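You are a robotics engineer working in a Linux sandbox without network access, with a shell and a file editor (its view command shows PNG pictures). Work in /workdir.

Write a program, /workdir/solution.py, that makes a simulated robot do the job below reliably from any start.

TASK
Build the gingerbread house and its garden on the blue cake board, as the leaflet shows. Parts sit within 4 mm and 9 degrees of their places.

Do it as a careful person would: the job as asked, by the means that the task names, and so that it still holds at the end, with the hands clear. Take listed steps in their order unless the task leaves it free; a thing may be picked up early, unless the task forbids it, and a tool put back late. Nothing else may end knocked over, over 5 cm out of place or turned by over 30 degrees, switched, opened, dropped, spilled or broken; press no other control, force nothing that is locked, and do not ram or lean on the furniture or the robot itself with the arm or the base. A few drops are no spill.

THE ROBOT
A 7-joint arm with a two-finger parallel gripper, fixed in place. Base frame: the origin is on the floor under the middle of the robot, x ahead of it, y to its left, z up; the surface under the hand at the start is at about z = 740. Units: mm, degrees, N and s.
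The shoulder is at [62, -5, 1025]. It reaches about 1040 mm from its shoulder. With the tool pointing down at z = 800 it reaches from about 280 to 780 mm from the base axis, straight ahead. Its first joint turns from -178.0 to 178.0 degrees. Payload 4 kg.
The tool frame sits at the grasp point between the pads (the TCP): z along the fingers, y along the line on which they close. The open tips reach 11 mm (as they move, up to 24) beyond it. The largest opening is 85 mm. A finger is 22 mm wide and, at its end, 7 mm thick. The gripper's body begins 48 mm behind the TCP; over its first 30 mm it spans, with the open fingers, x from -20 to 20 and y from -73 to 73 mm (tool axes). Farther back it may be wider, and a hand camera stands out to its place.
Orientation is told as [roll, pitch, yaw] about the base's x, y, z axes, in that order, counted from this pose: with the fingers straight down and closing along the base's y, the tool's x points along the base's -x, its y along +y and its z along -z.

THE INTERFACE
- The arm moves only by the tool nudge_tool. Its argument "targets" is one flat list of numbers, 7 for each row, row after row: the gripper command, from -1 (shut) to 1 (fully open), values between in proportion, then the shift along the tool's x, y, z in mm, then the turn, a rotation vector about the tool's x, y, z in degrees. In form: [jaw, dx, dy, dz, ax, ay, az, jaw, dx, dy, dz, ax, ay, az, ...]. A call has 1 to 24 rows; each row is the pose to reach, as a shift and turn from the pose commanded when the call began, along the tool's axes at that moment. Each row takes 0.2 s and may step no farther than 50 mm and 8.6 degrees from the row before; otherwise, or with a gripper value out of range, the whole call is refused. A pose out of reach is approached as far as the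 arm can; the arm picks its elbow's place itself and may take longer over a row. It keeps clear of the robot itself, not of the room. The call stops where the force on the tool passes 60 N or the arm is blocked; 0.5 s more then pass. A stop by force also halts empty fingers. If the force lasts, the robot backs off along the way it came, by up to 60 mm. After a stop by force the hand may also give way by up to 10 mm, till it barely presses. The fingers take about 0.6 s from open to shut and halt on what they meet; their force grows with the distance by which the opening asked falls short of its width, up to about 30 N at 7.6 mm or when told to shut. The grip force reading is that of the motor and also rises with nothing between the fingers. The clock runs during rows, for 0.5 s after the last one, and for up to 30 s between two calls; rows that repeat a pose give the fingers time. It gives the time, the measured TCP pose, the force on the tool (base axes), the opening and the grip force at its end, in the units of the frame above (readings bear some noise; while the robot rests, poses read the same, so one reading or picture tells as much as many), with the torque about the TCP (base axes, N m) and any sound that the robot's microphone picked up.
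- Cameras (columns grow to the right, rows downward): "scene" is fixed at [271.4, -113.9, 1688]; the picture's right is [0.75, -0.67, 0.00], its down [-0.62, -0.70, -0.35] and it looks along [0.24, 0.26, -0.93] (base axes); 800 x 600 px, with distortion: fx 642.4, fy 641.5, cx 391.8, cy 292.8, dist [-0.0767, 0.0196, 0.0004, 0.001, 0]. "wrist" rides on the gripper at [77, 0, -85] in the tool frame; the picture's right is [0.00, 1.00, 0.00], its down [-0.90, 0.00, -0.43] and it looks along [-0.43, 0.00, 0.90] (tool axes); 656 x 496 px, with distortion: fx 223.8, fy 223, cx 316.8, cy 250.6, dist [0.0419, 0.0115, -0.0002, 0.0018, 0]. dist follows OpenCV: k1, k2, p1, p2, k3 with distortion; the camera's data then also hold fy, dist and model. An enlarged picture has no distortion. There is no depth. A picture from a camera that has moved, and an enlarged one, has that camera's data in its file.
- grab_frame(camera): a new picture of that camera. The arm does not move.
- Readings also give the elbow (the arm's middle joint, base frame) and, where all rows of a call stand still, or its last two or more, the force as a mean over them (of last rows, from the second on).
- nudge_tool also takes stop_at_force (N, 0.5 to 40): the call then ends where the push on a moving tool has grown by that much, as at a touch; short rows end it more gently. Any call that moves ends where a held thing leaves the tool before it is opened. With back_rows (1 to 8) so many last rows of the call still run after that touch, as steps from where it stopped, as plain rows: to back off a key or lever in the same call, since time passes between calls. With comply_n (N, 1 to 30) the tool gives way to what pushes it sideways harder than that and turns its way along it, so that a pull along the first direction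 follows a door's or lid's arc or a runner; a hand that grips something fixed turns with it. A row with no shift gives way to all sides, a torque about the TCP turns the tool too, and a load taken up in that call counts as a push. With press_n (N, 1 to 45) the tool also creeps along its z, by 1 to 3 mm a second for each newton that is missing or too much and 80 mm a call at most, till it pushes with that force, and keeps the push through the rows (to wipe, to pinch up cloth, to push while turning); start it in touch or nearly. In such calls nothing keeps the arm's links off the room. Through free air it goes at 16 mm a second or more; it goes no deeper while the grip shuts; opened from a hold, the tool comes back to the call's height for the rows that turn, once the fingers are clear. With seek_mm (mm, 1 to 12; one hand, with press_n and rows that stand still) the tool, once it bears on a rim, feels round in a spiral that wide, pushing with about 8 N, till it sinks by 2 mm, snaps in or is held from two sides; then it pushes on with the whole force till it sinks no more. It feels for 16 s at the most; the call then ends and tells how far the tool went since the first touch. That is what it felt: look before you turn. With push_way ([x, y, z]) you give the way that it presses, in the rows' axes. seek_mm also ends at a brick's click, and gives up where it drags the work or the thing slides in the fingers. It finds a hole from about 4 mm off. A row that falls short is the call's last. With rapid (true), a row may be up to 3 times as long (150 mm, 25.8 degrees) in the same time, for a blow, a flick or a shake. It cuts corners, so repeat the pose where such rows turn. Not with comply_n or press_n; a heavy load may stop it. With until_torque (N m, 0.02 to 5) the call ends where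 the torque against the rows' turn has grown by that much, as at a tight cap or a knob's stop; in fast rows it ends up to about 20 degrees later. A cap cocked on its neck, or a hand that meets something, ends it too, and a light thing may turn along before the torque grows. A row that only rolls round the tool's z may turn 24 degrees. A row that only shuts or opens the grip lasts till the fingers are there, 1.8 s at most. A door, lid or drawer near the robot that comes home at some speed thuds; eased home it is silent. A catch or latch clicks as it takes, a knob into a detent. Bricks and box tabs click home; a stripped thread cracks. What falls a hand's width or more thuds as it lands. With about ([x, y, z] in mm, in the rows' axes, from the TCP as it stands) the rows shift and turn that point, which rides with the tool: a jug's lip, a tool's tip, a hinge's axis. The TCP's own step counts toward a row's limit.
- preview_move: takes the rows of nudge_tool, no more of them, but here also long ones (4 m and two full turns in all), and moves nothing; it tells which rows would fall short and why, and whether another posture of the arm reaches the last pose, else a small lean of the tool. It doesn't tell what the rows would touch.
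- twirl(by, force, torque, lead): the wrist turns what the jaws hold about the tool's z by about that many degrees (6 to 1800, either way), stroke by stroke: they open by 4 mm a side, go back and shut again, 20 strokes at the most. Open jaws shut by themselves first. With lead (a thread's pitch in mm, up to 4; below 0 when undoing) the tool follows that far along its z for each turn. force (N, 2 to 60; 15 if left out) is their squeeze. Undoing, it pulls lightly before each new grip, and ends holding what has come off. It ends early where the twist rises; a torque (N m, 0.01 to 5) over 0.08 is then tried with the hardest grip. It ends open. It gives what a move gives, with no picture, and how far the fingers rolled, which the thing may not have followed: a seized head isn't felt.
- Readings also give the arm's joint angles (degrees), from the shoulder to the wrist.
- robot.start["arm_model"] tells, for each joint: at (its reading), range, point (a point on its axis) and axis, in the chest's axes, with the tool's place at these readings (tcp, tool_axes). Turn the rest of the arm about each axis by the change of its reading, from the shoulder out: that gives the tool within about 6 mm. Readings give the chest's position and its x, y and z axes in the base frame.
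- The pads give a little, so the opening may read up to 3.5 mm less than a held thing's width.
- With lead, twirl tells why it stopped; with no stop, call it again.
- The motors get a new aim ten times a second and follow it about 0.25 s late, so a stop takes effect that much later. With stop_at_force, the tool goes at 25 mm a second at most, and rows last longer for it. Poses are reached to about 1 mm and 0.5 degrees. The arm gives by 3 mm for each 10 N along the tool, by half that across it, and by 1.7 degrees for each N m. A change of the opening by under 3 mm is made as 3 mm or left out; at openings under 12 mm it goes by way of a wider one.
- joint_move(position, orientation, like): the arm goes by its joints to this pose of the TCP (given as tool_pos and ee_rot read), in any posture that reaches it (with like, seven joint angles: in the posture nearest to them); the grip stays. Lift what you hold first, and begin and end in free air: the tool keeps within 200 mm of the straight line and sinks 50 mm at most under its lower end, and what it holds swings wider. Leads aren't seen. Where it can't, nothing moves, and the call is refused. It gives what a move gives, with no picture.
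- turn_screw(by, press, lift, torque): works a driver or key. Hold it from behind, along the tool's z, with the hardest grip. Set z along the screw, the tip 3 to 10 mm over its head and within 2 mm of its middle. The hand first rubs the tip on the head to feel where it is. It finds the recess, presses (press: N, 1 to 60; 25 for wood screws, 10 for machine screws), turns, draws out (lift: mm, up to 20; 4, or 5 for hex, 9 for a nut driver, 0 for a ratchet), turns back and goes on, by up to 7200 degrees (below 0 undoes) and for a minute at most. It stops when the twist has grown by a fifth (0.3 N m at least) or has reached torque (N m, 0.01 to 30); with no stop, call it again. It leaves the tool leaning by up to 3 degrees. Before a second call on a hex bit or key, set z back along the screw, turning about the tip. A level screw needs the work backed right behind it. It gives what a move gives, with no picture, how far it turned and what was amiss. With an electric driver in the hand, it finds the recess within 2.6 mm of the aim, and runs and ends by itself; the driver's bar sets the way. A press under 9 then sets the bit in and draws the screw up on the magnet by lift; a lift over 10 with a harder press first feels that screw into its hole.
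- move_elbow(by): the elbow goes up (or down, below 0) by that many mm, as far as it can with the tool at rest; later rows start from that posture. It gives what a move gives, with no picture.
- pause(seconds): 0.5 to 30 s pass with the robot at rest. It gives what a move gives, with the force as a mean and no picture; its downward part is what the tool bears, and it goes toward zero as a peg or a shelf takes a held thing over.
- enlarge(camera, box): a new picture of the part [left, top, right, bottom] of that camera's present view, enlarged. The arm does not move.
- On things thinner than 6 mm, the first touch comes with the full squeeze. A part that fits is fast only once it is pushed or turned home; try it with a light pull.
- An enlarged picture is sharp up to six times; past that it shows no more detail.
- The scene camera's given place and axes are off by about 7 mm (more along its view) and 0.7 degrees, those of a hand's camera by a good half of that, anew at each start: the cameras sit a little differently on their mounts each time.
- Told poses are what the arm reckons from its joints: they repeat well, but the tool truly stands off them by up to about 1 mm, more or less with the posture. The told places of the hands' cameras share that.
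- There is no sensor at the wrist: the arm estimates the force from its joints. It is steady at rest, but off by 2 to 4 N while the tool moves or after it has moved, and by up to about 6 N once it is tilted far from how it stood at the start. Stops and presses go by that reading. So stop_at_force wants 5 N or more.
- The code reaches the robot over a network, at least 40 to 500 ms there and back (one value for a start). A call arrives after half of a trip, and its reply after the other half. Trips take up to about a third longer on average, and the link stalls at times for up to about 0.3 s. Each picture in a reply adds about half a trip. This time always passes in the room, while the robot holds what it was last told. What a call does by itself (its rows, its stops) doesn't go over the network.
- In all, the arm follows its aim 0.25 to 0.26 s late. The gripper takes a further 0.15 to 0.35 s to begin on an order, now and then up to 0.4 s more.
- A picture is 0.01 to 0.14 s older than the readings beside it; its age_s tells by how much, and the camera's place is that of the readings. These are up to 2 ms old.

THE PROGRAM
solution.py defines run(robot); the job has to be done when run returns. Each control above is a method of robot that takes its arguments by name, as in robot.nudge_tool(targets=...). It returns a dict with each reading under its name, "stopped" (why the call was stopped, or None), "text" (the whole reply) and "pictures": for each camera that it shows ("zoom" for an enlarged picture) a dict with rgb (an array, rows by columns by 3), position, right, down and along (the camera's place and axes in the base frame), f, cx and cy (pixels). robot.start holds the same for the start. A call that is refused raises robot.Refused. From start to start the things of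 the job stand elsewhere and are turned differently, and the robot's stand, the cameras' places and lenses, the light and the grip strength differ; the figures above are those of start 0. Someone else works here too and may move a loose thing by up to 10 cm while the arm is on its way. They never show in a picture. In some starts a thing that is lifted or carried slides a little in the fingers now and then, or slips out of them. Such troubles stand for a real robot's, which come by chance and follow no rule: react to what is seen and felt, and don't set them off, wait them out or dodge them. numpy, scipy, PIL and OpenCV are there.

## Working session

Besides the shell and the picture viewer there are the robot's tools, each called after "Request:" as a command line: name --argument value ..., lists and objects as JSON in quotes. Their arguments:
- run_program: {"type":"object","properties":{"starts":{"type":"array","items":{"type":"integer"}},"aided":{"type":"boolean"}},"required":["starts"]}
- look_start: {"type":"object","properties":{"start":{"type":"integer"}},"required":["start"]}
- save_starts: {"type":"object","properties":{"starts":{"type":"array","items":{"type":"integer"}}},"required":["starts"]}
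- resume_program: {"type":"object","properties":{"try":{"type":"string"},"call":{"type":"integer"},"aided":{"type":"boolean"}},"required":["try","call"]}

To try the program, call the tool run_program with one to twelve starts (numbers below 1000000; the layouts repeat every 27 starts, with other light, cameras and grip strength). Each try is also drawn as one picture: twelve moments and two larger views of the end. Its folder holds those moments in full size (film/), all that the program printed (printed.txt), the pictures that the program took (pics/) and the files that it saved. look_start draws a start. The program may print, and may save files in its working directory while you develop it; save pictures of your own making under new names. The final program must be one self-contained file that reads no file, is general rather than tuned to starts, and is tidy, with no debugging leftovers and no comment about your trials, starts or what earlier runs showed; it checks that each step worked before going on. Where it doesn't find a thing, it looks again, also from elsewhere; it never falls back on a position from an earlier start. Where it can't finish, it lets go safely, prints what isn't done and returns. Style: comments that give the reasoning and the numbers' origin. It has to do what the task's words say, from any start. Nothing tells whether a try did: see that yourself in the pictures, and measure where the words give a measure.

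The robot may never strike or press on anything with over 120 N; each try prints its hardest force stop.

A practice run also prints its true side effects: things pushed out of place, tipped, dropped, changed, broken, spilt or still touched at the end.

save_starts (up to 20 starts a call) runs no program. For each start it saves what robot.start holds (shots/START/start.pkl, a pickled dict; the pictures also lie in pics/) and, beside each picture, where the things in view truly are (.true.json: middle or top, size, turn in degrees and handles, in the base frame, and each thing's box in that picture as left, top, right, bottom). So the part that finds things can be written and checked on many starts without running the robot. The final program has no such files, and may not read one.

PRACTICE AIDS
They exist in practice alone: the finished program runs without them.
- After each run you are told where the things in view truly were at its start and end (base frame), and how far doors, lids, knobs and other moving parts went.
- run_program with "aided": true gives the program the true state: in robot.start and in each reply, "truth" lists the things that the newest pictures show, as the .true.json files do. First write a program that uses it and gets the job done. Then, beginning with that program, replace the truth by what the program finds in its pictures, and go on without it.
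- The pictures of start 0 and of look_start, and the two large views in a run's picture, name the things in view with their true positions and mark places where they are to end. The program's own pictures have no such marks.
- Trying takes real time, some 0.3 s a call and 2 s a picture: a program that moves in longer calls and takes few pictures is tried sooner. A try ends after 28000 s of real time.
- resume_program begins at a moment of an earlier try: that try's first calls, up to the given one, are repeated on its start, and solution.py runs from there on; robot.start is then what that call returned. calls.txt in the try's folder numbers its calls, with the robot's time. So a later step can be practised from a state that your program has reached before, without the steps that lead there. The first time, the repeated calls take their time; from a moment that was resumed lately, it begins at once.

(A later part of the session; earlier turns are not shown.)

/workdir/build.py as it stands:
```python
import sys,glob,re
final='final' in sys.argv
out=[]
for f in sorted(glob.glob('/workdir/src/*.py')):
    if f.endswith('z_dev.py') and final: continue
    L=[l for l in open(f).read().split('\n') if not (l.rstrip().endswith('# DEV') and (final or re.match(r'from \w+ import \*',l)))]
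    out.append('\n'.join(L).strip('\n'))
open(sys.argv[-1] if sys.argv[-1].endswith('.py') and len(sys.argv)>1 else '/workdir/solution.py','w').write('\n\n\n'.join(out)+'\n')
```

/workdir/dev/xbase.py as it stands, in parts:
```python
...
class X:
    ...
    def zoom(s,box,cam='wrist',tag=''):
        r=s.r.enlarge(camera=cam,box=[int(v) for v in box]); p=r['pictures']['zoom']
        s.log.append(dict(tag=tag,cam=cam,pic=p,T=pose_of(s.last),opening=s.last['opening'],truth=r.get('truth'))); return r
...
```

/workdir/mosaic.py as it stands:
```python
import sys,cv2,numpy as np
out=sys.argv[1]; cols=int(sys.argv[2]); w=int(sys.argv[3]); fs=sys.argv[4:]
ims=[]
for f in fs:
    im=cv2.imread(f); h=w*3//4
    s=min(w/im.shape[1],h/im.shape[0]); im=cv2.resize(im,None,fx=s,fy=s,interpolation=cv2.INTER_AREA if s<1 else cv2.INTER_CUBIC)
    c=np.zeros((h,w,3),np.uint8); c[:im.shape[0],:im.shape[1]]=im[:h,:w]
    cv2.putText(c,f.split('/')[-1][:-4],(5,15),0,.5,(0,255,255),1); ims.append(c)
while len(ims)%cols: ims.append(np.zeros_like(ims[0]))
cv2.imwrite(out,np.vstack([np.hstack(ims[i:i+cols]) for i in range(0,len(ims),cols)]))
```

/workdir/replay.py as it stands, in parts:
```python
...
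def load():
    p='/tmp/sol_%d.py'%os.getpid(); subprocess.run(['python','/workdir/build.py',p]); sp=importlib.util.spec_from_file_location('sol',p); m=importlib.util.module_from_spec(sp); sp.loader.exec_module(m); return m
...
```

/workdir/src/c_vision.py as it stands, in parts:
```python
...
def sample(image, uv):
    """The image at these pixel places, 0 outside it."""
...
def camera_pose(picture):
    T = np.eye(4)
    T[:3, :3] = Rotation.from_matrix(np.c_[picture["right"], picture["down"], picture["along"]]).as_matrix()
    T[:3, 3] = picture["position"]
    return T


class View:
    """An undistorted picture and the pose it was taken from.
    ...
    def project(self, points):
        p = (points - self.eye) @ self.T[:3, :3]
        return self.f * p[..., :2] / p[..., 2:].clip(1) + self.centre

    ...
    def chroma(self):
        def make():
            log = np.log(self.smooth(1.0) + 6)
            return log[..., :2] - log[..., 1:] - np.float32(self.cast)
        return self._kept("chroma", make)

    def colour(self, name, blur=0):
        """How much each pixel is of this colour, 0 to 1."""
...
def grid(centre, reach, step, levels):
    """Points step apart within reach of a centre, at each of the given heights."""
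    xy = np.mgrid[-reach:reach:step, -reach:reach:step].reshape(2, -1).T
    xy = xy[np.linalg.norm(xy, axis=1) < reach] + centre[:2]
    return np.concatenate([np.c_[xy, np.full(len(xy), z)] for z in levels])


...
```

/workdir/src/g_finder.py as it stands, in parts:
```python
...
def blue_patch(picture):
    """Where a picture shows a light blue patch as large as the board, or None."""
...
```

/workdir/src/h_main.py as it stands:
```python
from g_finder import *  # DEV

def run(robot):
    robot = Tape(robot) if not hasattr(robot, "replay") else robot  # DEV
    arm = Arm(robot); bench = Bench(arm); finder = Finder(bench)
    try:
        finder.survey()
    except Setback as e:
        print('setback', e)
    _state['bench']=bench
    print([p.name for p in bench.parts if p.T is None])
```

Request:
run_program --starts '[0,5,12,20,22,24]'

```text
start 0: the program ran to its end; ended at 79 s after 60 calls; force stops 0; side effects: none; picture: runs/013_start0/film.png
truly, at the start (base frame, mm): blue cake board middle [528.0, 159.0, 754.0], turned -86.0 degrees; gingerbread window gable middle [572.0, 387.0, 803.0], turned -90.0 degrees; gingerbread door gable middle [617.0, 387.0, 803.0], turned -90.0 degrees; gingerbread side piece middle [347.0, 389.0, 781.0], turned -90.0 degrees; gingerbread side piece middle [392.0, 389.0, 781.0], turned -90.0 degrees; gingerbread roof piece middle [428.0, -68.0, 762.0], turned 0.0 degrees; gingerbread roof piece middle [520.0, -68.0, 762.0], turned 0.0 degrees; gingerbread chimney middle [655.0, -58.0, 751.0], turned 106.0 degrees; forked tree half middle [482.0, 388.0, 783.0], turned -90.0 degrees; pointed tree half middle [527.0, 388.0, 793.0], turned -90.0 degrees; gingerbread figure middle [437.0,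 388.0, 783.0], turned -90.0 degrees; red lollipop middle [582.0, -94.0, 758.0], turned -14.0 degrees; yellow lollipop middle [599.0, -23.0, 784.0], turned -90.0 degrees; gingerbread fence middle [323.0, -68.0, 766.0], turned -90.0 degrees; gingerbread fence middle [365.0, -68.0, 766.0], turned -90.0 degrees; slotted holder middle [482.0, 388.0, 749.0], turned -90.0 degrees
truly, at the end (base frame, mm): blue cake board middle [528.0, 159.0, 754.0], turned -86.0 degrees; gingerbread window gable middle [572.0, 387.0, 803.0], turned -90.0 degrees; gingerbread door gable middle [617.0, 387.0, 803.0], turned -90.0 degrees; gingerbread side piece middle [347.0, 389.0, 781.0], turned -90.0 degrees; gingerbread side piece middle [392.0, 389.0, 781.0], turned -90.0 degrees; gingerbread roof piece middle [428.0, -68.0, 762.0], turned 0.0 degrees; gingerbread roof piece middle [520.0, -68.0, 762.0], turned 0.0 degrees; gingerbread chimney middle [655.0, -58.0, 751.0], turned 106.0 degrees; forked tree half middle [482.0, 388.0, 783.0], turned -90.0 degrees; pointed tree half middle [527.0, 388.0, 793.0], turned -90.0 degrees; gingerbread figure middle [437.0, 388.0, 783.0], turned -90.0 degrees; red lollipop middle [582.0, -94.0, 758.0], turned -14.0 degrees; yellow lollipop middle [599.0, -23.0, 784.0], turned -90.0 degrees; gingerbread fence middle [323.0, -68.0, 766.0], turned -90.0 degrees; gingerbread fence middle [365.0, -68.0, 766.0], turned -90.0 degrees; slotted holder middle [482.0, 388.0, 749.0], turned -90.0 degrees
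setback the board isn't to be seen
['window gable', 'door gable', 'left side piece', 'right side piece', 'left roof', 'right roof', 'chimney', 'forked tree half', 'pointed tree half', 'red lollipop', 'yellow lollipop', 'figure', 'left fence', 'right fence']

start 5: the program crashed; ended at 3 s after 3 calls; force stops 0; side effects: none; picture: runs/013_start5/film.png
truly, at the start (base frame, mm): blue cake board middle [399.0, 557.0, 754.0], turned 129.0 degrees; gingerbread window gable middle [251.0, 737.0, 803.0], turned -46.0 degrees; gingerbread door gable middle [284.0, 768.0, 803.0], turned -46.0 degrees; gingerbread side piece middle [89.0, 581.0, 781.0], turned -46.0 degrees; gingerbread side piece middle [121.0, 612.0, 781.0], turned -46.0 degrees; gingerbread roof piece middle [492.0, 325.0, 762.0], turned 45.0 degrees; gingerbread roof piece middle [557.0, 390.0, 762.0], turned 45.0 degrees; gingerbread chimney middle [628.0, 489.0, 758.0], turned -51.0 degrees; forked tree half middle [186.0, 674.0, 783.0], turned -46.0 degrees; pointed tree half middle [219.0, 705.0, 793.0], turned -46.0 degrees; gingerbread figure middle [154.0, 643.0, 783.0], turned -46.0 degrees; red lollipop middle [645.0, 411.0, 784.0], turned -45.0 degrees; yellow lollipop middle [599.0, 452.0, 757.0], turned -53.0 degrees; gingerbread fence middle [418.0, 251.0, 766.0], turned -45.0 degrees; gingerbread fence middle [448.0, 281.0, 766.0], turned -45.0 degrees; dolly peg middle [35.0, 672.0, 747.0], turned -40.0 degrees
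truly, at the end (base frame, mm): blue cake board middle [399.0, 557.0, 754.0], turned 129.0 degrees; gingerbread window gable middle [251.0, 737.0, 803.0], turned -46.0 degrees; gingerbread door gable middle [284.0, 768.0, 803.0], turned -46.0 degrees; gingerbread side piece middle [89.0, 581.0, 781.0], turned -46.0 degrees; gingerbread side piece middle [121.0, 612.0, 781.0], turned -46.0 degrees; gingerbread roof piece middle [492.0, 325.0, 762.0], turned 45.0 degrees; gingerbread roof piece middle [557.0, 390.0, 762.0], turned 45.0 degrees; gingerbread chimney middle [628.0, 489.0, 758.0], turned -51.0 degrees; forked tree half middle [186.0, 674.0, 783.0], turned -46.0 degrees; pointed tree half middle [219.0, 705.0, 793.0], turned -46.0 degrees; gingerbread figure middle [154.0, 643.0, 783.0], turned -46.0 degrees; red lollipop middle [645.0, 411.0, 784.0], turned -45.0 degrees; yellow lollipop middle [599.0, 452.0, 757.0], turned -53.0 degrees; gingerbread fence middle [418.0, 251.0, 766.0], turned -45.0 degrees; gingerbread fence middle [448.0, 281.0, 766.0], turned -45.0 degrees; dolly peg middle [35.0, 672.0, 747.0], turned -40.0 degrees
Traceback (most recent call last):
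  File "solution.py", line 1447, in run
    finder.survey()
    ~~~~~~~~~~~~~^^
  File "solution.py", line 1345, in survey
    views = self.overview(spot)
  File "solution.py", line 1311, in overview
    self.arm.swing(T)
    ~~~~~~~~~~~~~~^^^
  File "solution.py", line 938, in swing
    self.note(self.robot.joint_move(position=T[:3, 3].tolist(), orientation=angles.tolist(), like=like.tolist()))
              ~~~~~~~~~~~~~~~~~~~~~^^^^^^^^^^^^^^^^^^^^^^^^^^^^^^^^^^^^^^^^^^^^^^^^^^^^^^^^^^^^^^^^^^^^^^^^^^^^^
Refused: it found no way there; nothing moved

start 12: the program ran to its end; ended at 92 s after 30 calls; force stops 0; side effects: none; picture: runs/013_start12/film.png
truly, at the start (base frame, mm): blue cake board middle [421.0, 309.0, 754.0], turned 179.0 degrees; gingerbread window gable middle [583.0, 540.0, 803.0], turned -84.0 degrees; gingerbread door gable middle [627.0, 545.0, 803.0], turned -84.0 degrees; gingerbread side piece middle [359.0, 516.0, 781.0], turned -84.0 degrees; gingerbread side piece middle [404.0, 521.0, 781.0], turned -84.0 degrees; gingerbread roof piece middle [428.0, 82.0, 762.0], turned 0.0 degrees; gingerbread roof piece middle [520.0, 82.0, 762.0], turned 0.0 degrees; gingerbread chimney middle [644.0, 89.0, 763.0], turned -55.0 degrees; forked tree half middle [493.0, 531.0, 783.0], turned -84.0 degrees; pointed tree half middle [538.0, 535.0, 793.0], turned -84.0 degrees; gingerbread figure middle [448.0, 526.0, 783.0], turned -84.0 degrees; red lollipop middle [597.0, 34.0, 784.0], turned -90.0 degrees; yellow lollipop middle [599.0, 127.0, 784.0], turned -90.0 degrees; gingerbread fence middle [323.0, 82.0, 766.0], turned -90.0 degrees; gingerbread fence middle [365.0, 82.0, 766.0], turned -90.0 degrees; folded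 t-shirt middle [513.0, -103.0, 771.0], turned -89.0 degrees
truly, at the end (base frame, mm): blue cake board middle [421.0, 309.0, 754.0], turned 179.0 degrees; gingerbread window gable middle [583.0, 540.0, 803.0], turned -84.0 degrees; gingerbread door gable middle [627.0, 545.0, 803.0], turned -84.0 degrees; gingerbread side piece middle [359.0, 516.0, 781.0], turned -84.0 degrees; gingerbread side piece middle [404.0, 521.0, 781.0], turned -84.0 degrees; gingerbread roof piece middle [428.0, 82.0, 762.0], turned 0.0 degrees; gingerbread roof piece middle [520.0, 82.0, 762.0], turned 0.0 degrees; gingerbread chimney middle [644.0, 89.0, 763.0], turned -55.0 degrees; forked tree half middle [493.0, 531.0, 783.0], turned -84.0 degrees; pointed tree half middle [538.0, 535.0, 793.0], turned -84.0 degrees; gingerbread figure middle [448.0, 526.0, 783.0], turned -84.0 degrees; red lollipop middle [597.0, 34.0, 784.0], turned -90.0 degrees; yellow lollipop middle [599.0, 127.0, 784.0], turned -90.0 degrees; gingerbread fence middle [323.0, 82.0, 766.0], turned -90.0 degrees; gingerbread fence middle [365.0, 82.0, 766.0], turned -90.0 degrees; peg block middle [330.0, -80.0, 760.0], turned -90.0 degrees
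['forked tree half']

start 20: the program ran to its end; ended at 90 s after 32 calls; force stops 0; side effects: none; picture: runs/013_start20/film.png
truly, at the start (base frame, mm): blue cake board middle [588.0, 310.0, 754.0], turned -93.0 degrees; gingerbread window gable middle [580.0, 548.0, 803.0], turned -87.0 degrees; gingerbread door gable middle [624.0, 551.0, 803.0], turned -87.0 degrees; gingerbread side piece middle [355.0, 536.0, 781.0], turned -87.0 degrees; gingerbread side piece middle [400.0, 539.0, 781.0], turned -87.0 degrees; gingerbread roof piece middle [478.0, 82.0, 762.0], turned 0.0 degrees; gingerbread roof piece middle [570.0, 82.0, 762.0], turned 0.0 degrees; gingerbread chimney middle [705.0, 79.0, 756.0], turned -11.0 degrees; forked tree half middle [490.0, 543.0, 783.0], turned -87.0 degrees; pointed tree half middle [535.0, 546.0, 793.0], turned -87.0 degrees; gingerbread figure middle [445.0, 541.0, 783.0], turned -87.0 degrees; red lollipop middle [376.0, 143.0, 757.0], turned -68.0 degrees; yellow lollipop middle [649.0, 127.0, 784.0], turned -90.0 degrees; gingerbread fence middle [373.0, 82.0, 766.0], turned -90.0 degrees; gingerbread fence middle [415.0, 82.0, 766.0], turned -90.0 degrees; flat holder middle [513.0, 82.0, 752.0], turned -90.0 degrees
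truly, at the end (base frame, mm): blue cake board middle [588.0, 310.0, 754.0], turned -93.0 degrees; gingerbread window gable middle [580.0, 548.0, 803.0], turned -87.0 degrees; gingerbread door gable middle [624.0, 551.0, 803.0], turned -87.0 degrees; gingerbread side piece middle [355.0, 536.0, 781.0], turned -87.0 degrees; gingerbread side piece middle [400.0, 539.0, 781.0], turned -87.0 degrees; gingerbread roof piece middle [478.0, 82.0, 762.0], turned 0.0 degrees; gingerbread roof piece middle [570.0, 82.0, 762.0], turned 0.0 degrees; gingerbread chimney middle [705.0, 79.0, 756.0], turned -11.0 degrees; forked tree half middle [490.0, 543.0, 783.0], turned -87.0 degrees; pointed tree half middle [535.0, 546.0, 793.0], turned -87.0 degrees; gingerbread figure middle [445.0, 541.0, 783.0], turned -87.0 degrees; red lollipop middle [376.0, 143.0, 757.0], turned -68.0 degrees; yellow lollipop middle [649.0, 127.0, 784.0], turned -90.0 degrees; gingerbread fence middle [373.0, 82.0, 766.0], turned -90.0 degrees; gingerbread fence middle [415.0, 82.0, 766.0], turned -90.0 degrees; peg block middle [380.0, -80.0, 760.0], turned -90.0 degrees
[]

start 22: the program ran to its end; ended at 70 s after 29 calls; force stops 0; side effects: none; picture: runs/013_start22/film.png
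truly, at the start (base frame, mm): blue cake board middle [528.0, 169.0, 754.0], turned 5.0 degrees; gingerbread window gable middle [595.0, 398.0, 803.0], turned -90.0 degrees; gingerbread door gable middle [640.0, 399.0, 803.0], turned -90.0 degrees; gingerbread side piece middle [370.0, 396.0, 781.0], turned -90.0 degrees; gingerbread side piece middle [415.0, 397.0, 781.0], turned -90.0 degrees; gingerbread roof piece middle [472.0, -59.0, 762.0], turned -3.0 degrees; gingerbread roof piece middle [564.0, -63.0, 762.0], turned -3.0 degrees; gingerbread chimney middle [642.0, -67.0, 768.0], turned -93.0 degrees; forked tree half middle [505.0, 398.0, 783.0], turned -90.0 degrees; pointed tree half middle [550.0, 398.0, 793.0], turned -90.0 degrees; gingerbread figure middle [460.0, 397.0, 783.0], turned -90.0 degrees; red lollipop middle [639.0, -114.0, 784.0], turned -93.0 degrees; yellow lollipop middle [613.0, 65.0, 765.0], turned 6.0 degrees; gingerbread fence middle [367.0, -54.0, 766.0], turned -93.0 degrees; gingerbread fence middle [409.0, -56.0, 766.0], turned -93.0 degrees; flat holder middle [507.0, -60.0, 752.0], turned -93.0 degrees
truly, at the end (base frame, mm): blue cake board middle [528.0, 169.0, 754.0], turned 5.0 degrees; gingerbread window gable middle [595.0, 398.0, 803.0], turned -90.0 degrees; gingerbread door gable middle [640.0, 399.0, 803.0], turned -90.0 degrees; gingerbread side piece middle [370.0, 396.0, 781.0], turned -90.0 degrees; gingerbread side piece middle [415.0, 397.0, 781.0], turned -90.0 degrees; gingerbread roof piece middle [472.0, -59.0, 762.0], turned -3.0 degrees; gingerbread roof piece middle [564.0, -63.0, 762.0], turned -3.0 degrees; gingerbread chimney middle [642.0, -67.0, 768.0], turned -93.0 degrees; forked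 tree half middle [505.0, 398.0, 783.0], turned -90.0 degrees; pointed tree half middle [550.0, 398.0, 793.0], turned -90.0 degrees; gingerbread figure middle [460.0, 397.0, 783.0], turned -90.0 degrees; red lollipop middle [639.0, -114.0, 784.0], turned -93.0 degrees; yellow lollipop middle [613.0, 65.0, 765.0], turned 6.0 degrees; gingerbread fence middle [367.0, -54.0, 766.0], turned -93.0 degrees; gingerbread fence middle [409.0, -56.0, 766.0], turned -93.0 degrees; peg block middle [380.0, -230.0, 760.0], turned -90.0 degrees
[]

start 24: the program ran to its end; ended at 77 s after 31 calls; force stops 0; side effects: none; picture: runs/013_start24/film.png
truly, at the start (base frame, mm): blue cake board middle [253.0, 566.0, 754.0], turned -128.0 degrees; gingerbread window gable middle [138.0, 774.0, 803.0], turned -43.0 degrees; gingerbread door gable middle [168.0, 807.0, 803.0], turned -43.0 degrees; gingerbread side piece middle [-15.0, 609.0, 781.0], turned -43.0 degrees; gingerbread side piece middle [16.0, 642.0, 781.0], turned -43.0 degrees; gingerbread roof piece middle [386.0, 361.0, 762.0], turned 45.0 degrees; gingerbread roof piece middle [451.0, 426.0, 762.0], turned 45.0 degrees; gingerbread chimney middle [506.0, 481.0, 768.0], turned -45.0 degrees; forked tree half middle [77.0, 708.0, 783.0], turned -43.0 degrees; pointed tree half middle [107.0, 741.0, 793.0], turned -43.0 degrees; gingerbread figure middle [46.0, 675.0, 783.0], turned -43.0 degrees; red lollipop middle [465.0, 555.0, 748.0], turned -58.0 degrees; yellow lollipop middle [436.0, 524.0, 752.0], turned -147.0 degrees; gingerbread fence middle [312.0, 286.0, 766.0], turned -45.0 degrees; gingerbread fence middle [341.0, 316.0, 766.0], turned -45.0 degrees; flat holder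 middle [411.0, 385.0, 752.0], turned -45.0 degrees
truly, at the end (base frame, mm): blue cake board middle [253.0, 566.0, 754.0], turned -128.0 degrees; gingerbread window gable middle [138.0, 774.0, 803.0], turned -43.0 degrees; gingerbread door gable middle [168.0, 807.0, 803.0], turned -43.0 degrees; gingerbread side piece middle [-15.0, 609.0, 781.0], turned -43.0 degrees; gingerbread side piece middle [16.0, 642.0, 781.0], turned -43.0 degrees; gingerbread roof piece middle [386.0, 361.0, 762.0], turned 45.0 degrees; gingerbread roof piece middle [451.0, 426.0, 762.0], turned 45.0 degrees; gingerbread chimney middle [506.0, 481.0, 768.0], turned -45.0 degrees; forked tree half middle [77.0, 708.0, 783.0], turned -43.0 degrees; pointed tree half middle [107.0, 741.0, 793.0], turned -43.0 degrees; gingerbread figure middle [46.0, 675.0, 783.0], turned -43.0 degrees; red lollipop middle [465.0, 555.0, 748.0], turned -58.0 degrees; yellow lollipop middle [436.0, 524.0, 752.0], turned -147.0 degrees; gingerbread fence middle [312.0, 286.0, 766.0], turned -45.0 degrees; gingerbread fence middle [341.0, 316.0, 766.0], turned -45.0 degrees; peg block middle [431.0, 177.0, 760.0], turned -45.0 degrees
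[]
```

```bash
cd /workdir; grep -v "   arm" runs/013_start0/log.txt | head; grep "   arm" runs/013_start0/log.txt | head -5; cat runs/013_start5/log.txt; grep -v "   arm" runs/013_start12/log.txt | cut -c1-110; python replay.py runs/013_start0 9; ls runs/013_start0/pics | head -8; python mosaic.py /tmp/m.png 3 520 runs/013_start0/pics/00[5-9]_zoom.png
```

```text
[16/0] board none
[24/1] board none
[32/1] board none
[40/1] board none
[48/1] board none
[57/1] board none
[68/2] board q0.07 n911 at [ 366.  -856.6  753.4] ypr [-26.   0.  -0.] sd [2.23 2.01 2.51 0.1  0.1  0.81]
[79/3] board none
[0/0]    arm [478.1, 258.0, 1022.6] [0.0, 0.0, 0.0] o85.2 g0.0 F[0.0, 0.0, 0.0] q[22, 27, -16, 76, 7, 77, 142]  
[1/0]    arm [478.0, 258.2, 1022.6] [0.0, 0.0, 0.0] o85.2 g0.0 F[0.6, -1.0, -0.2] q[22, 27, -16, 76, 7, 77, 142]  
[3/0]    arm [477.6, 258.2, 1100.1] [0.0, 0.0, 0.0] o85.2 g0.1 F[1.3, -0.7, -1.6] q[22, 26, -17, 64, 7, 91, 143]  
[11/0]    arm [356.6, 245.5, 1099.7] [0.2, 20.1, -145.2] o85.2 g0.1 F[1.4, 0.5, -2.1] q[35, -4, -6, 104, 2, 60, -7]  
[14/0]    arm [422.6, 93.5, 1099.9] [-0.1, 19.8, -167.6] o85.2 g0.0 F[0.4, 0.8, -0.3] q[22, -6, 7, 105, 2, 61, -4]  
[0/0]    arm [-76.8, 460.5, 996.5] [0.0, 0.0, 0.0] o85.1 g0.0 F[0.0, 0.0, 0.0] q[95, 27, -18, 82, 8, 72, 66]  
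[1/0]    arm [-76.7, 460.5, 996.5] [0.0, 0.0, 0.0] o85.1 g0.1 F[0.0, -0.3, 0.0] q[95, 27, -18, 82, 8, 72, 66]  
[3/0]    arm [-76.2, 460.1, 1100.1] [0.0, 0.0, 0.0] o85.1 g0.2 F[-1.7, 0.8, -0.4] q[92, 25, -25, 66, 10, 90, 65]  
[18/4] board q0.89 n6569 at [420.7 315.4 751.1] ypr [179.2  -0.    0.1] sd [1.15 1.15 1.09 0.07 0.06 0.02]
[18/6] slotted holder q0.76 n2310 at [492.3 536.7 749.5] ypr [ 5.8 -0.3 -0. ] sd [1.38 1.38 1.3  0.09 0.07 0.0
[18/7] flat holder q0.66 n1792 at [461.8  86.4 749.5] ypr [-0.3 -0.   0.1] sd [1.19 1.19 1.26 0.1  0.1  0.08]
[54/9] calibrated q0.69 n8405 at [421.6 313.9 755.2] ypr [-178.8   -0.1    0. ] sd [0.19 0.2  1.29 0.03 0.03 0
[54/10] calibrated q0.71 n8351 at [421.7 310.5 755.3] ypr [179.8  -0.1  -0. ] sd [0.19 0.21 1.3  0.03 0.03 0.1
[76/11] slotted holder q0.62 n3002 at [493.3 530.4 752.6] ypr [ 6.5 -0.3 -0. ] sd [0.18 0.18 0.19 0.04 0.04 0.
[76/11] confirm window gable q0.69 n245 at [583.3 542.2 753. ] ypr [96.4 -0.  -0.6] sd [0.24 0.27 0.44 0.25 0.
[76/11] confirm door gable q0.78 n187 at [628.1 543.2 752.4] ypr [96.2  0.  -0.6] sd [0.36 0.38 0.39 0.28 0.26
[76/11] confirm left side piece q0.77 n221 at [358.3 515.5 751.7] ypr [96.1 -0.2 -0.1] sd [0.29 0.28 0.48 0.35
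[76/11] confirm right side piece q0.72 n246 at [403.  517.1 751.8] ypr [96.9 -0.   0.2] sd [0.34 0.23 0.44 0.3
[76/11] confirm forked tree half q0.47 n464 at [492.7 531.5 753.2] ypr [94.3  0.4  0. ] sd [0.25 0.23 0.35 0.2
[76/11] confirm pointed tree half q0.69 n504 at [537.5 537.3 752.7] ypr [95.4  0.2  0.1] sd [0.24 0.24 0.32 0.
[76/12] confirm figure q0.54 n378 at [449.8 521.7 752.2] ypr [96.1  0.4 -0.1] sd [0.3  0.23 0.4  0.29 0.37 0.3
[91/12] flat holder q0.67 n2833 at [462.3  83.  752.8] ypr [0.4 0.1 0. ] sd [0.18 0.18 0.19 0.05 0.04 0.03]
[91/12] confirm left roof q0.84 n669 at [427.4  82.8 752.2] ypr [ 0.5 -0.2  0. ] sd [0.2  0.19 0.23 0.17 0.23 
[91/13] confirm right roof q0.97 n729 at [520.2  83.5 752.1] ypr [0.5 1.  0. ] sd [0.2  0.19 0.24 0.15 0.2  0.
[91/13] confirm chimney q0.00 n286 at [597.1  83.9 752.6] ypr [90.4 -0.   0.1] sd [1.23 1.37 0.66 0.69 0.7  1.
[91/13] confirm red lollipop q0.64 n160 at [597.2  35.6 809.1] ypr [ 0.3 -3.2  2.4] sd [0.4  0.25 0.8  0.78 0.
[91/13] confirm yellow lollipop q0.76 n50 at [599.9 128.5 809.1] ypr [0.4 2.3 2. ] sd [0.69 0.66 0.97 1.61 1.5
[91/13] confirm left fence q0.81 n298 at [322.2  81.8 753.6] ypr [90.5 -0.1  0.1] sd [0.21 0.29 0.33 0.52 0.38
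[91/13] confirm right fence q0.77 n345 at [363.7  82.  753.8] ypr [90.4 -0.1  0.8] sd [0.24 0.22 0.34 0.39 0.4
[91/17] search chimney q0.85 n142 at [638.7  92.6 749.3] ypr [-54.3  13.4  -8.4] sd [0.44 0.56 0.88 0.59 0.48 
[91/20] search forked tree half q0.51 n556 at [492.7 531.4 753.3] ypr [-85.7  -0.6  -0.1] sd [0.22 0.2  0.38 0
[91/22] search figure q0.60 n524 at [448.1 526.7 752. ] ypr [-84.1   0.3  -0.3] sd [0.27 0.18 0.45 0.22 0.43 0
000_scene.json
000_scene.png
000_wrist.json
000_wrist.png
005_zoom.json
005_zoom.png
007_zoom.json
007_zoom.pngTraceback (most recent call last):
  File "/workdir/replay.py", line 46, in <module>
    if __name__=='__main__': replay(sys.argv[1].rstrip('/'),limit=int(sys.argv[2]) if len(sys.argv)>2 else 10**9)
                             ~~~~~~^^^^^^^^^^^^^^^^^^^^^^^^^^^^^^^^^^^^^^^^^^^^^^^^^^^^^^^^^^^^^^^^^^^^^^^^^^^^^^
  File "/workdir/replay.py", line 43, in replay
    try: m.run(Replay(d,limit))
               ~~~~~~^^^^^^^^^
  File "/workdir/replay.py", line 9, in __init__
    s.f=open(d+'/tape.txt'); s.n=0; s.limit=limit
        ~~~~^^^^^^^^^^^^^^^
FileNotFoundError: [Errno 2] No such file or directory: 'runs/013_start0/tape.txt'
```

View /tmp/m.png

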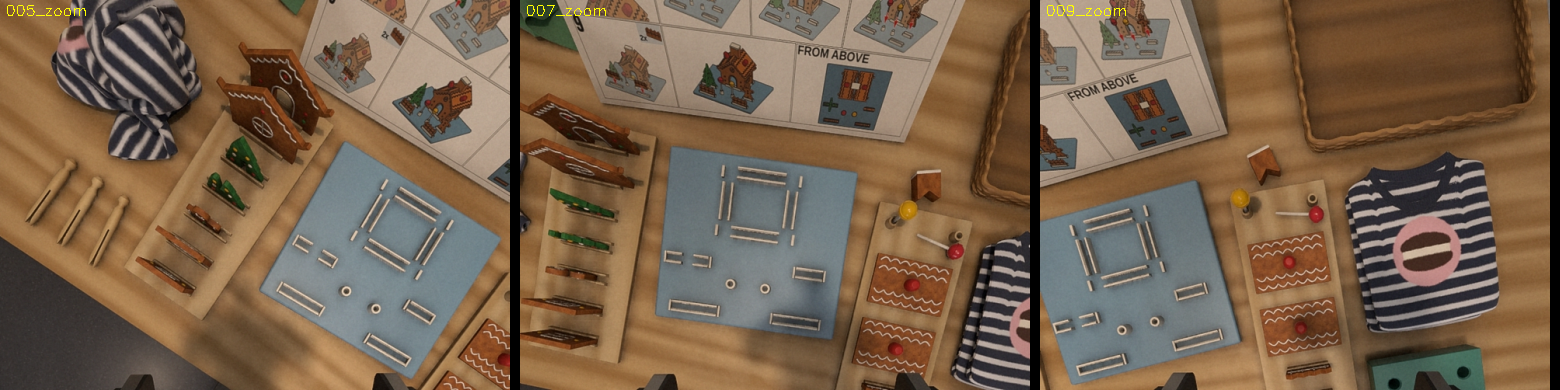

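```bash
cd /workdir; sed -i 's/if not hasattr(robot, "replay") else robot/if type(robot).__name__ != "Replay" else robot/' src/h_main.py; python - <<'EOF'
from replay import *
import cv2
m=load()
def pic(f):
    p=json.load(open(f[:-3]+'json')); p={k:np.array(v) if isinstance(v,list) else v for k,v in p.items()}; p['rgb']=cv2.imread(f)[...,::-1].copy(); return p
for d,c in (('013_start0',(528,159)),('013_start12',(421,309)),('013_start20',(588,310)),('013_start22',(528,169)),('013_start24',(253,566)),('012_start4',(587,319))):
    fs=sorted(glob.glob('runs/%s/pics/*zoom.png'%d))[:3]
    p=pic(fs[1]); v=m.View(p,m.camera_pose(p))
    g=m.grid(np.array([*c,0.]),100,8,[753]); ch=m.sample(v.chroma(),v.project(g))
    print(d,np.median(ch,0),np.percentile(ch,[20,80],axis=0).ravel(),m.sample(v.colour('blue'),v.project(g)).mean(), 'all',np.median(v.chroma().reshape(-1,2),0))
s=pickle.load(open('shots/5/start.pkl','rb'))
print([m.blue_patch(p) for p in s['pictures'].values()])
s=pickle.load(open('shots/0/start.pkl','rb'))
print([m.blue_patch(p) for p in s['pictures'].values()])
EOF
python mosaic.py /tmp/m.png 4 400 $(ls runs/013_start12/pics/*zoom.png | sed -n 4,13p); grep "   arm" runs/013_start12/log.txt | sed -n 7,20p
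```

```text
013_start0 [-0.06552885 -0.01518863] [-0.08475869 -0.02349971 -0.02578296  0.01028238] 0.17499018 all [0.25710988 0.36504483]
013_start12 [-0.15353769 -0.08996944] [-0.16893009 -0.0976103  -0.1012538  -0.0558655 ] 0.8166111 all [0.15450668 0.27393317]
013_start20 [-0.11852232 -0.06645748] [-0.14129083 -0.07715594 -0.07025664 -0.03807964] 0.6961524 all [0.19383836 0.28631043]
013_start22 [-0.17306381 -0.10337883] [-0.19559499 -0.11433633 -0.13696005 -0.0765919 ] 0.8542768 all [0.15549302 0.27672815]
013_start24 [-0.14453898 -0.1077027 ] [-0.16738519 -0.11883841 -0.105818   -0.08108612] 0.81585526 all [0.16890669 0.25760937]
012_start4 [-0.14855607 -0.0818904 ] [-0.16909761 -0.09235947 -0.09952434 -0.05298326] 0.8019797 all [0.16913271 0.27043867]
[array([400., 540., 740.]), array([370., 540., 740.])]
[array([540., 120., 740.]), array([540., 140., 740.])]
[31/8]    arm [394.1, 221.0, 866.1] [-0.2, 0.0, 179.8] o85.3 g0.0 F[-1.8, 0.3, 1.2] q[26, 26, -10, 110, 6, 44, -40]  
[37/8]    arm [322.4, 306.2, 867.0] [0.3, -0.1, -100.2] o85.3 g0.1 F[0.4, -0.3, 0.2] q[27, 30, -31, 109, 21, 47, 10]  
[43/8]    arm [510.8, 381.8, 849.6] [-0.3, 20.2, -19.8] o85.3 g0.1 F[-1.3, 0.2, 1.1] q[15, 67, -53, 51, 29, 86, 108]  
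[49/8]    arm [414.6, 352.5, 858.9] [-6.2, -6.6, -144.6] o85.3 g0.1 F[-0.3, -0.1, 0.5] q[28, 43, -21, 84, 8, 61, -14]  
[54/8]    arm [322.4, 324.5, 866.3] [0.2, -0.1, 99.9] o85.3 g0.1 F[0.4, 0.2, 0.6] q[59, 28, 12, 108, -8, 46, -123]  
[60/10]    arm [388.6, 508.9, 843.6] [0.2, 20.1, 140.1] o85.3 g0.0 F[0.4, -1.2, -0.2] q[72, 55, 11, 60, 11, 71, -109]  
[65/10]    arm [587.2, 558.3, 890.8] [0.1, -20.0, 80.0] o85.3 g0.1 F[-2.5, -0.7, 0.8] q[44, 62, 7, 36, -20, 67, -136]  
[71/11]    arm [485.2, 562.0, 875.0] [-9.4, -2.7, 164.2] o85.3 g0.0 F[0.5, -0.4, 0.4] q[48, 58, -6, 44, -1, 70, -67]  
[76/11]    arm [393.0, 564.6, 858.8] [0.0, 0.0, -120.2] o85.3 g0.1 F[-0.6, 0.9, 0.0] q[54, 58, -17, 48, 15, 75, -6]  
[83/12]    arm [528.7, 22.2, 866.5] [-0.1, 0.1, -120.2] o85.3 g0.1 F[-0.3, 0.6, 0.3] q[-11, 35, -20, 97, 15, 51, 44]  
[87/12]    arm [357.6, 77.8, 863.1] [0.4, -0.2, -99.5] o85.3 g0.0 F[0.6, -0.4, -0.8] q[-8, 20, -29, 126, 16, 37, 49]  
[91/12]    arm [391.0, -47.9, 838.8] [-0.2, 19.7, -80.4] o85.3 g0.1 F[-1.3, 0.3, 1.3] q[-53, 37, -43, 116, 9, 44, 108]  
```

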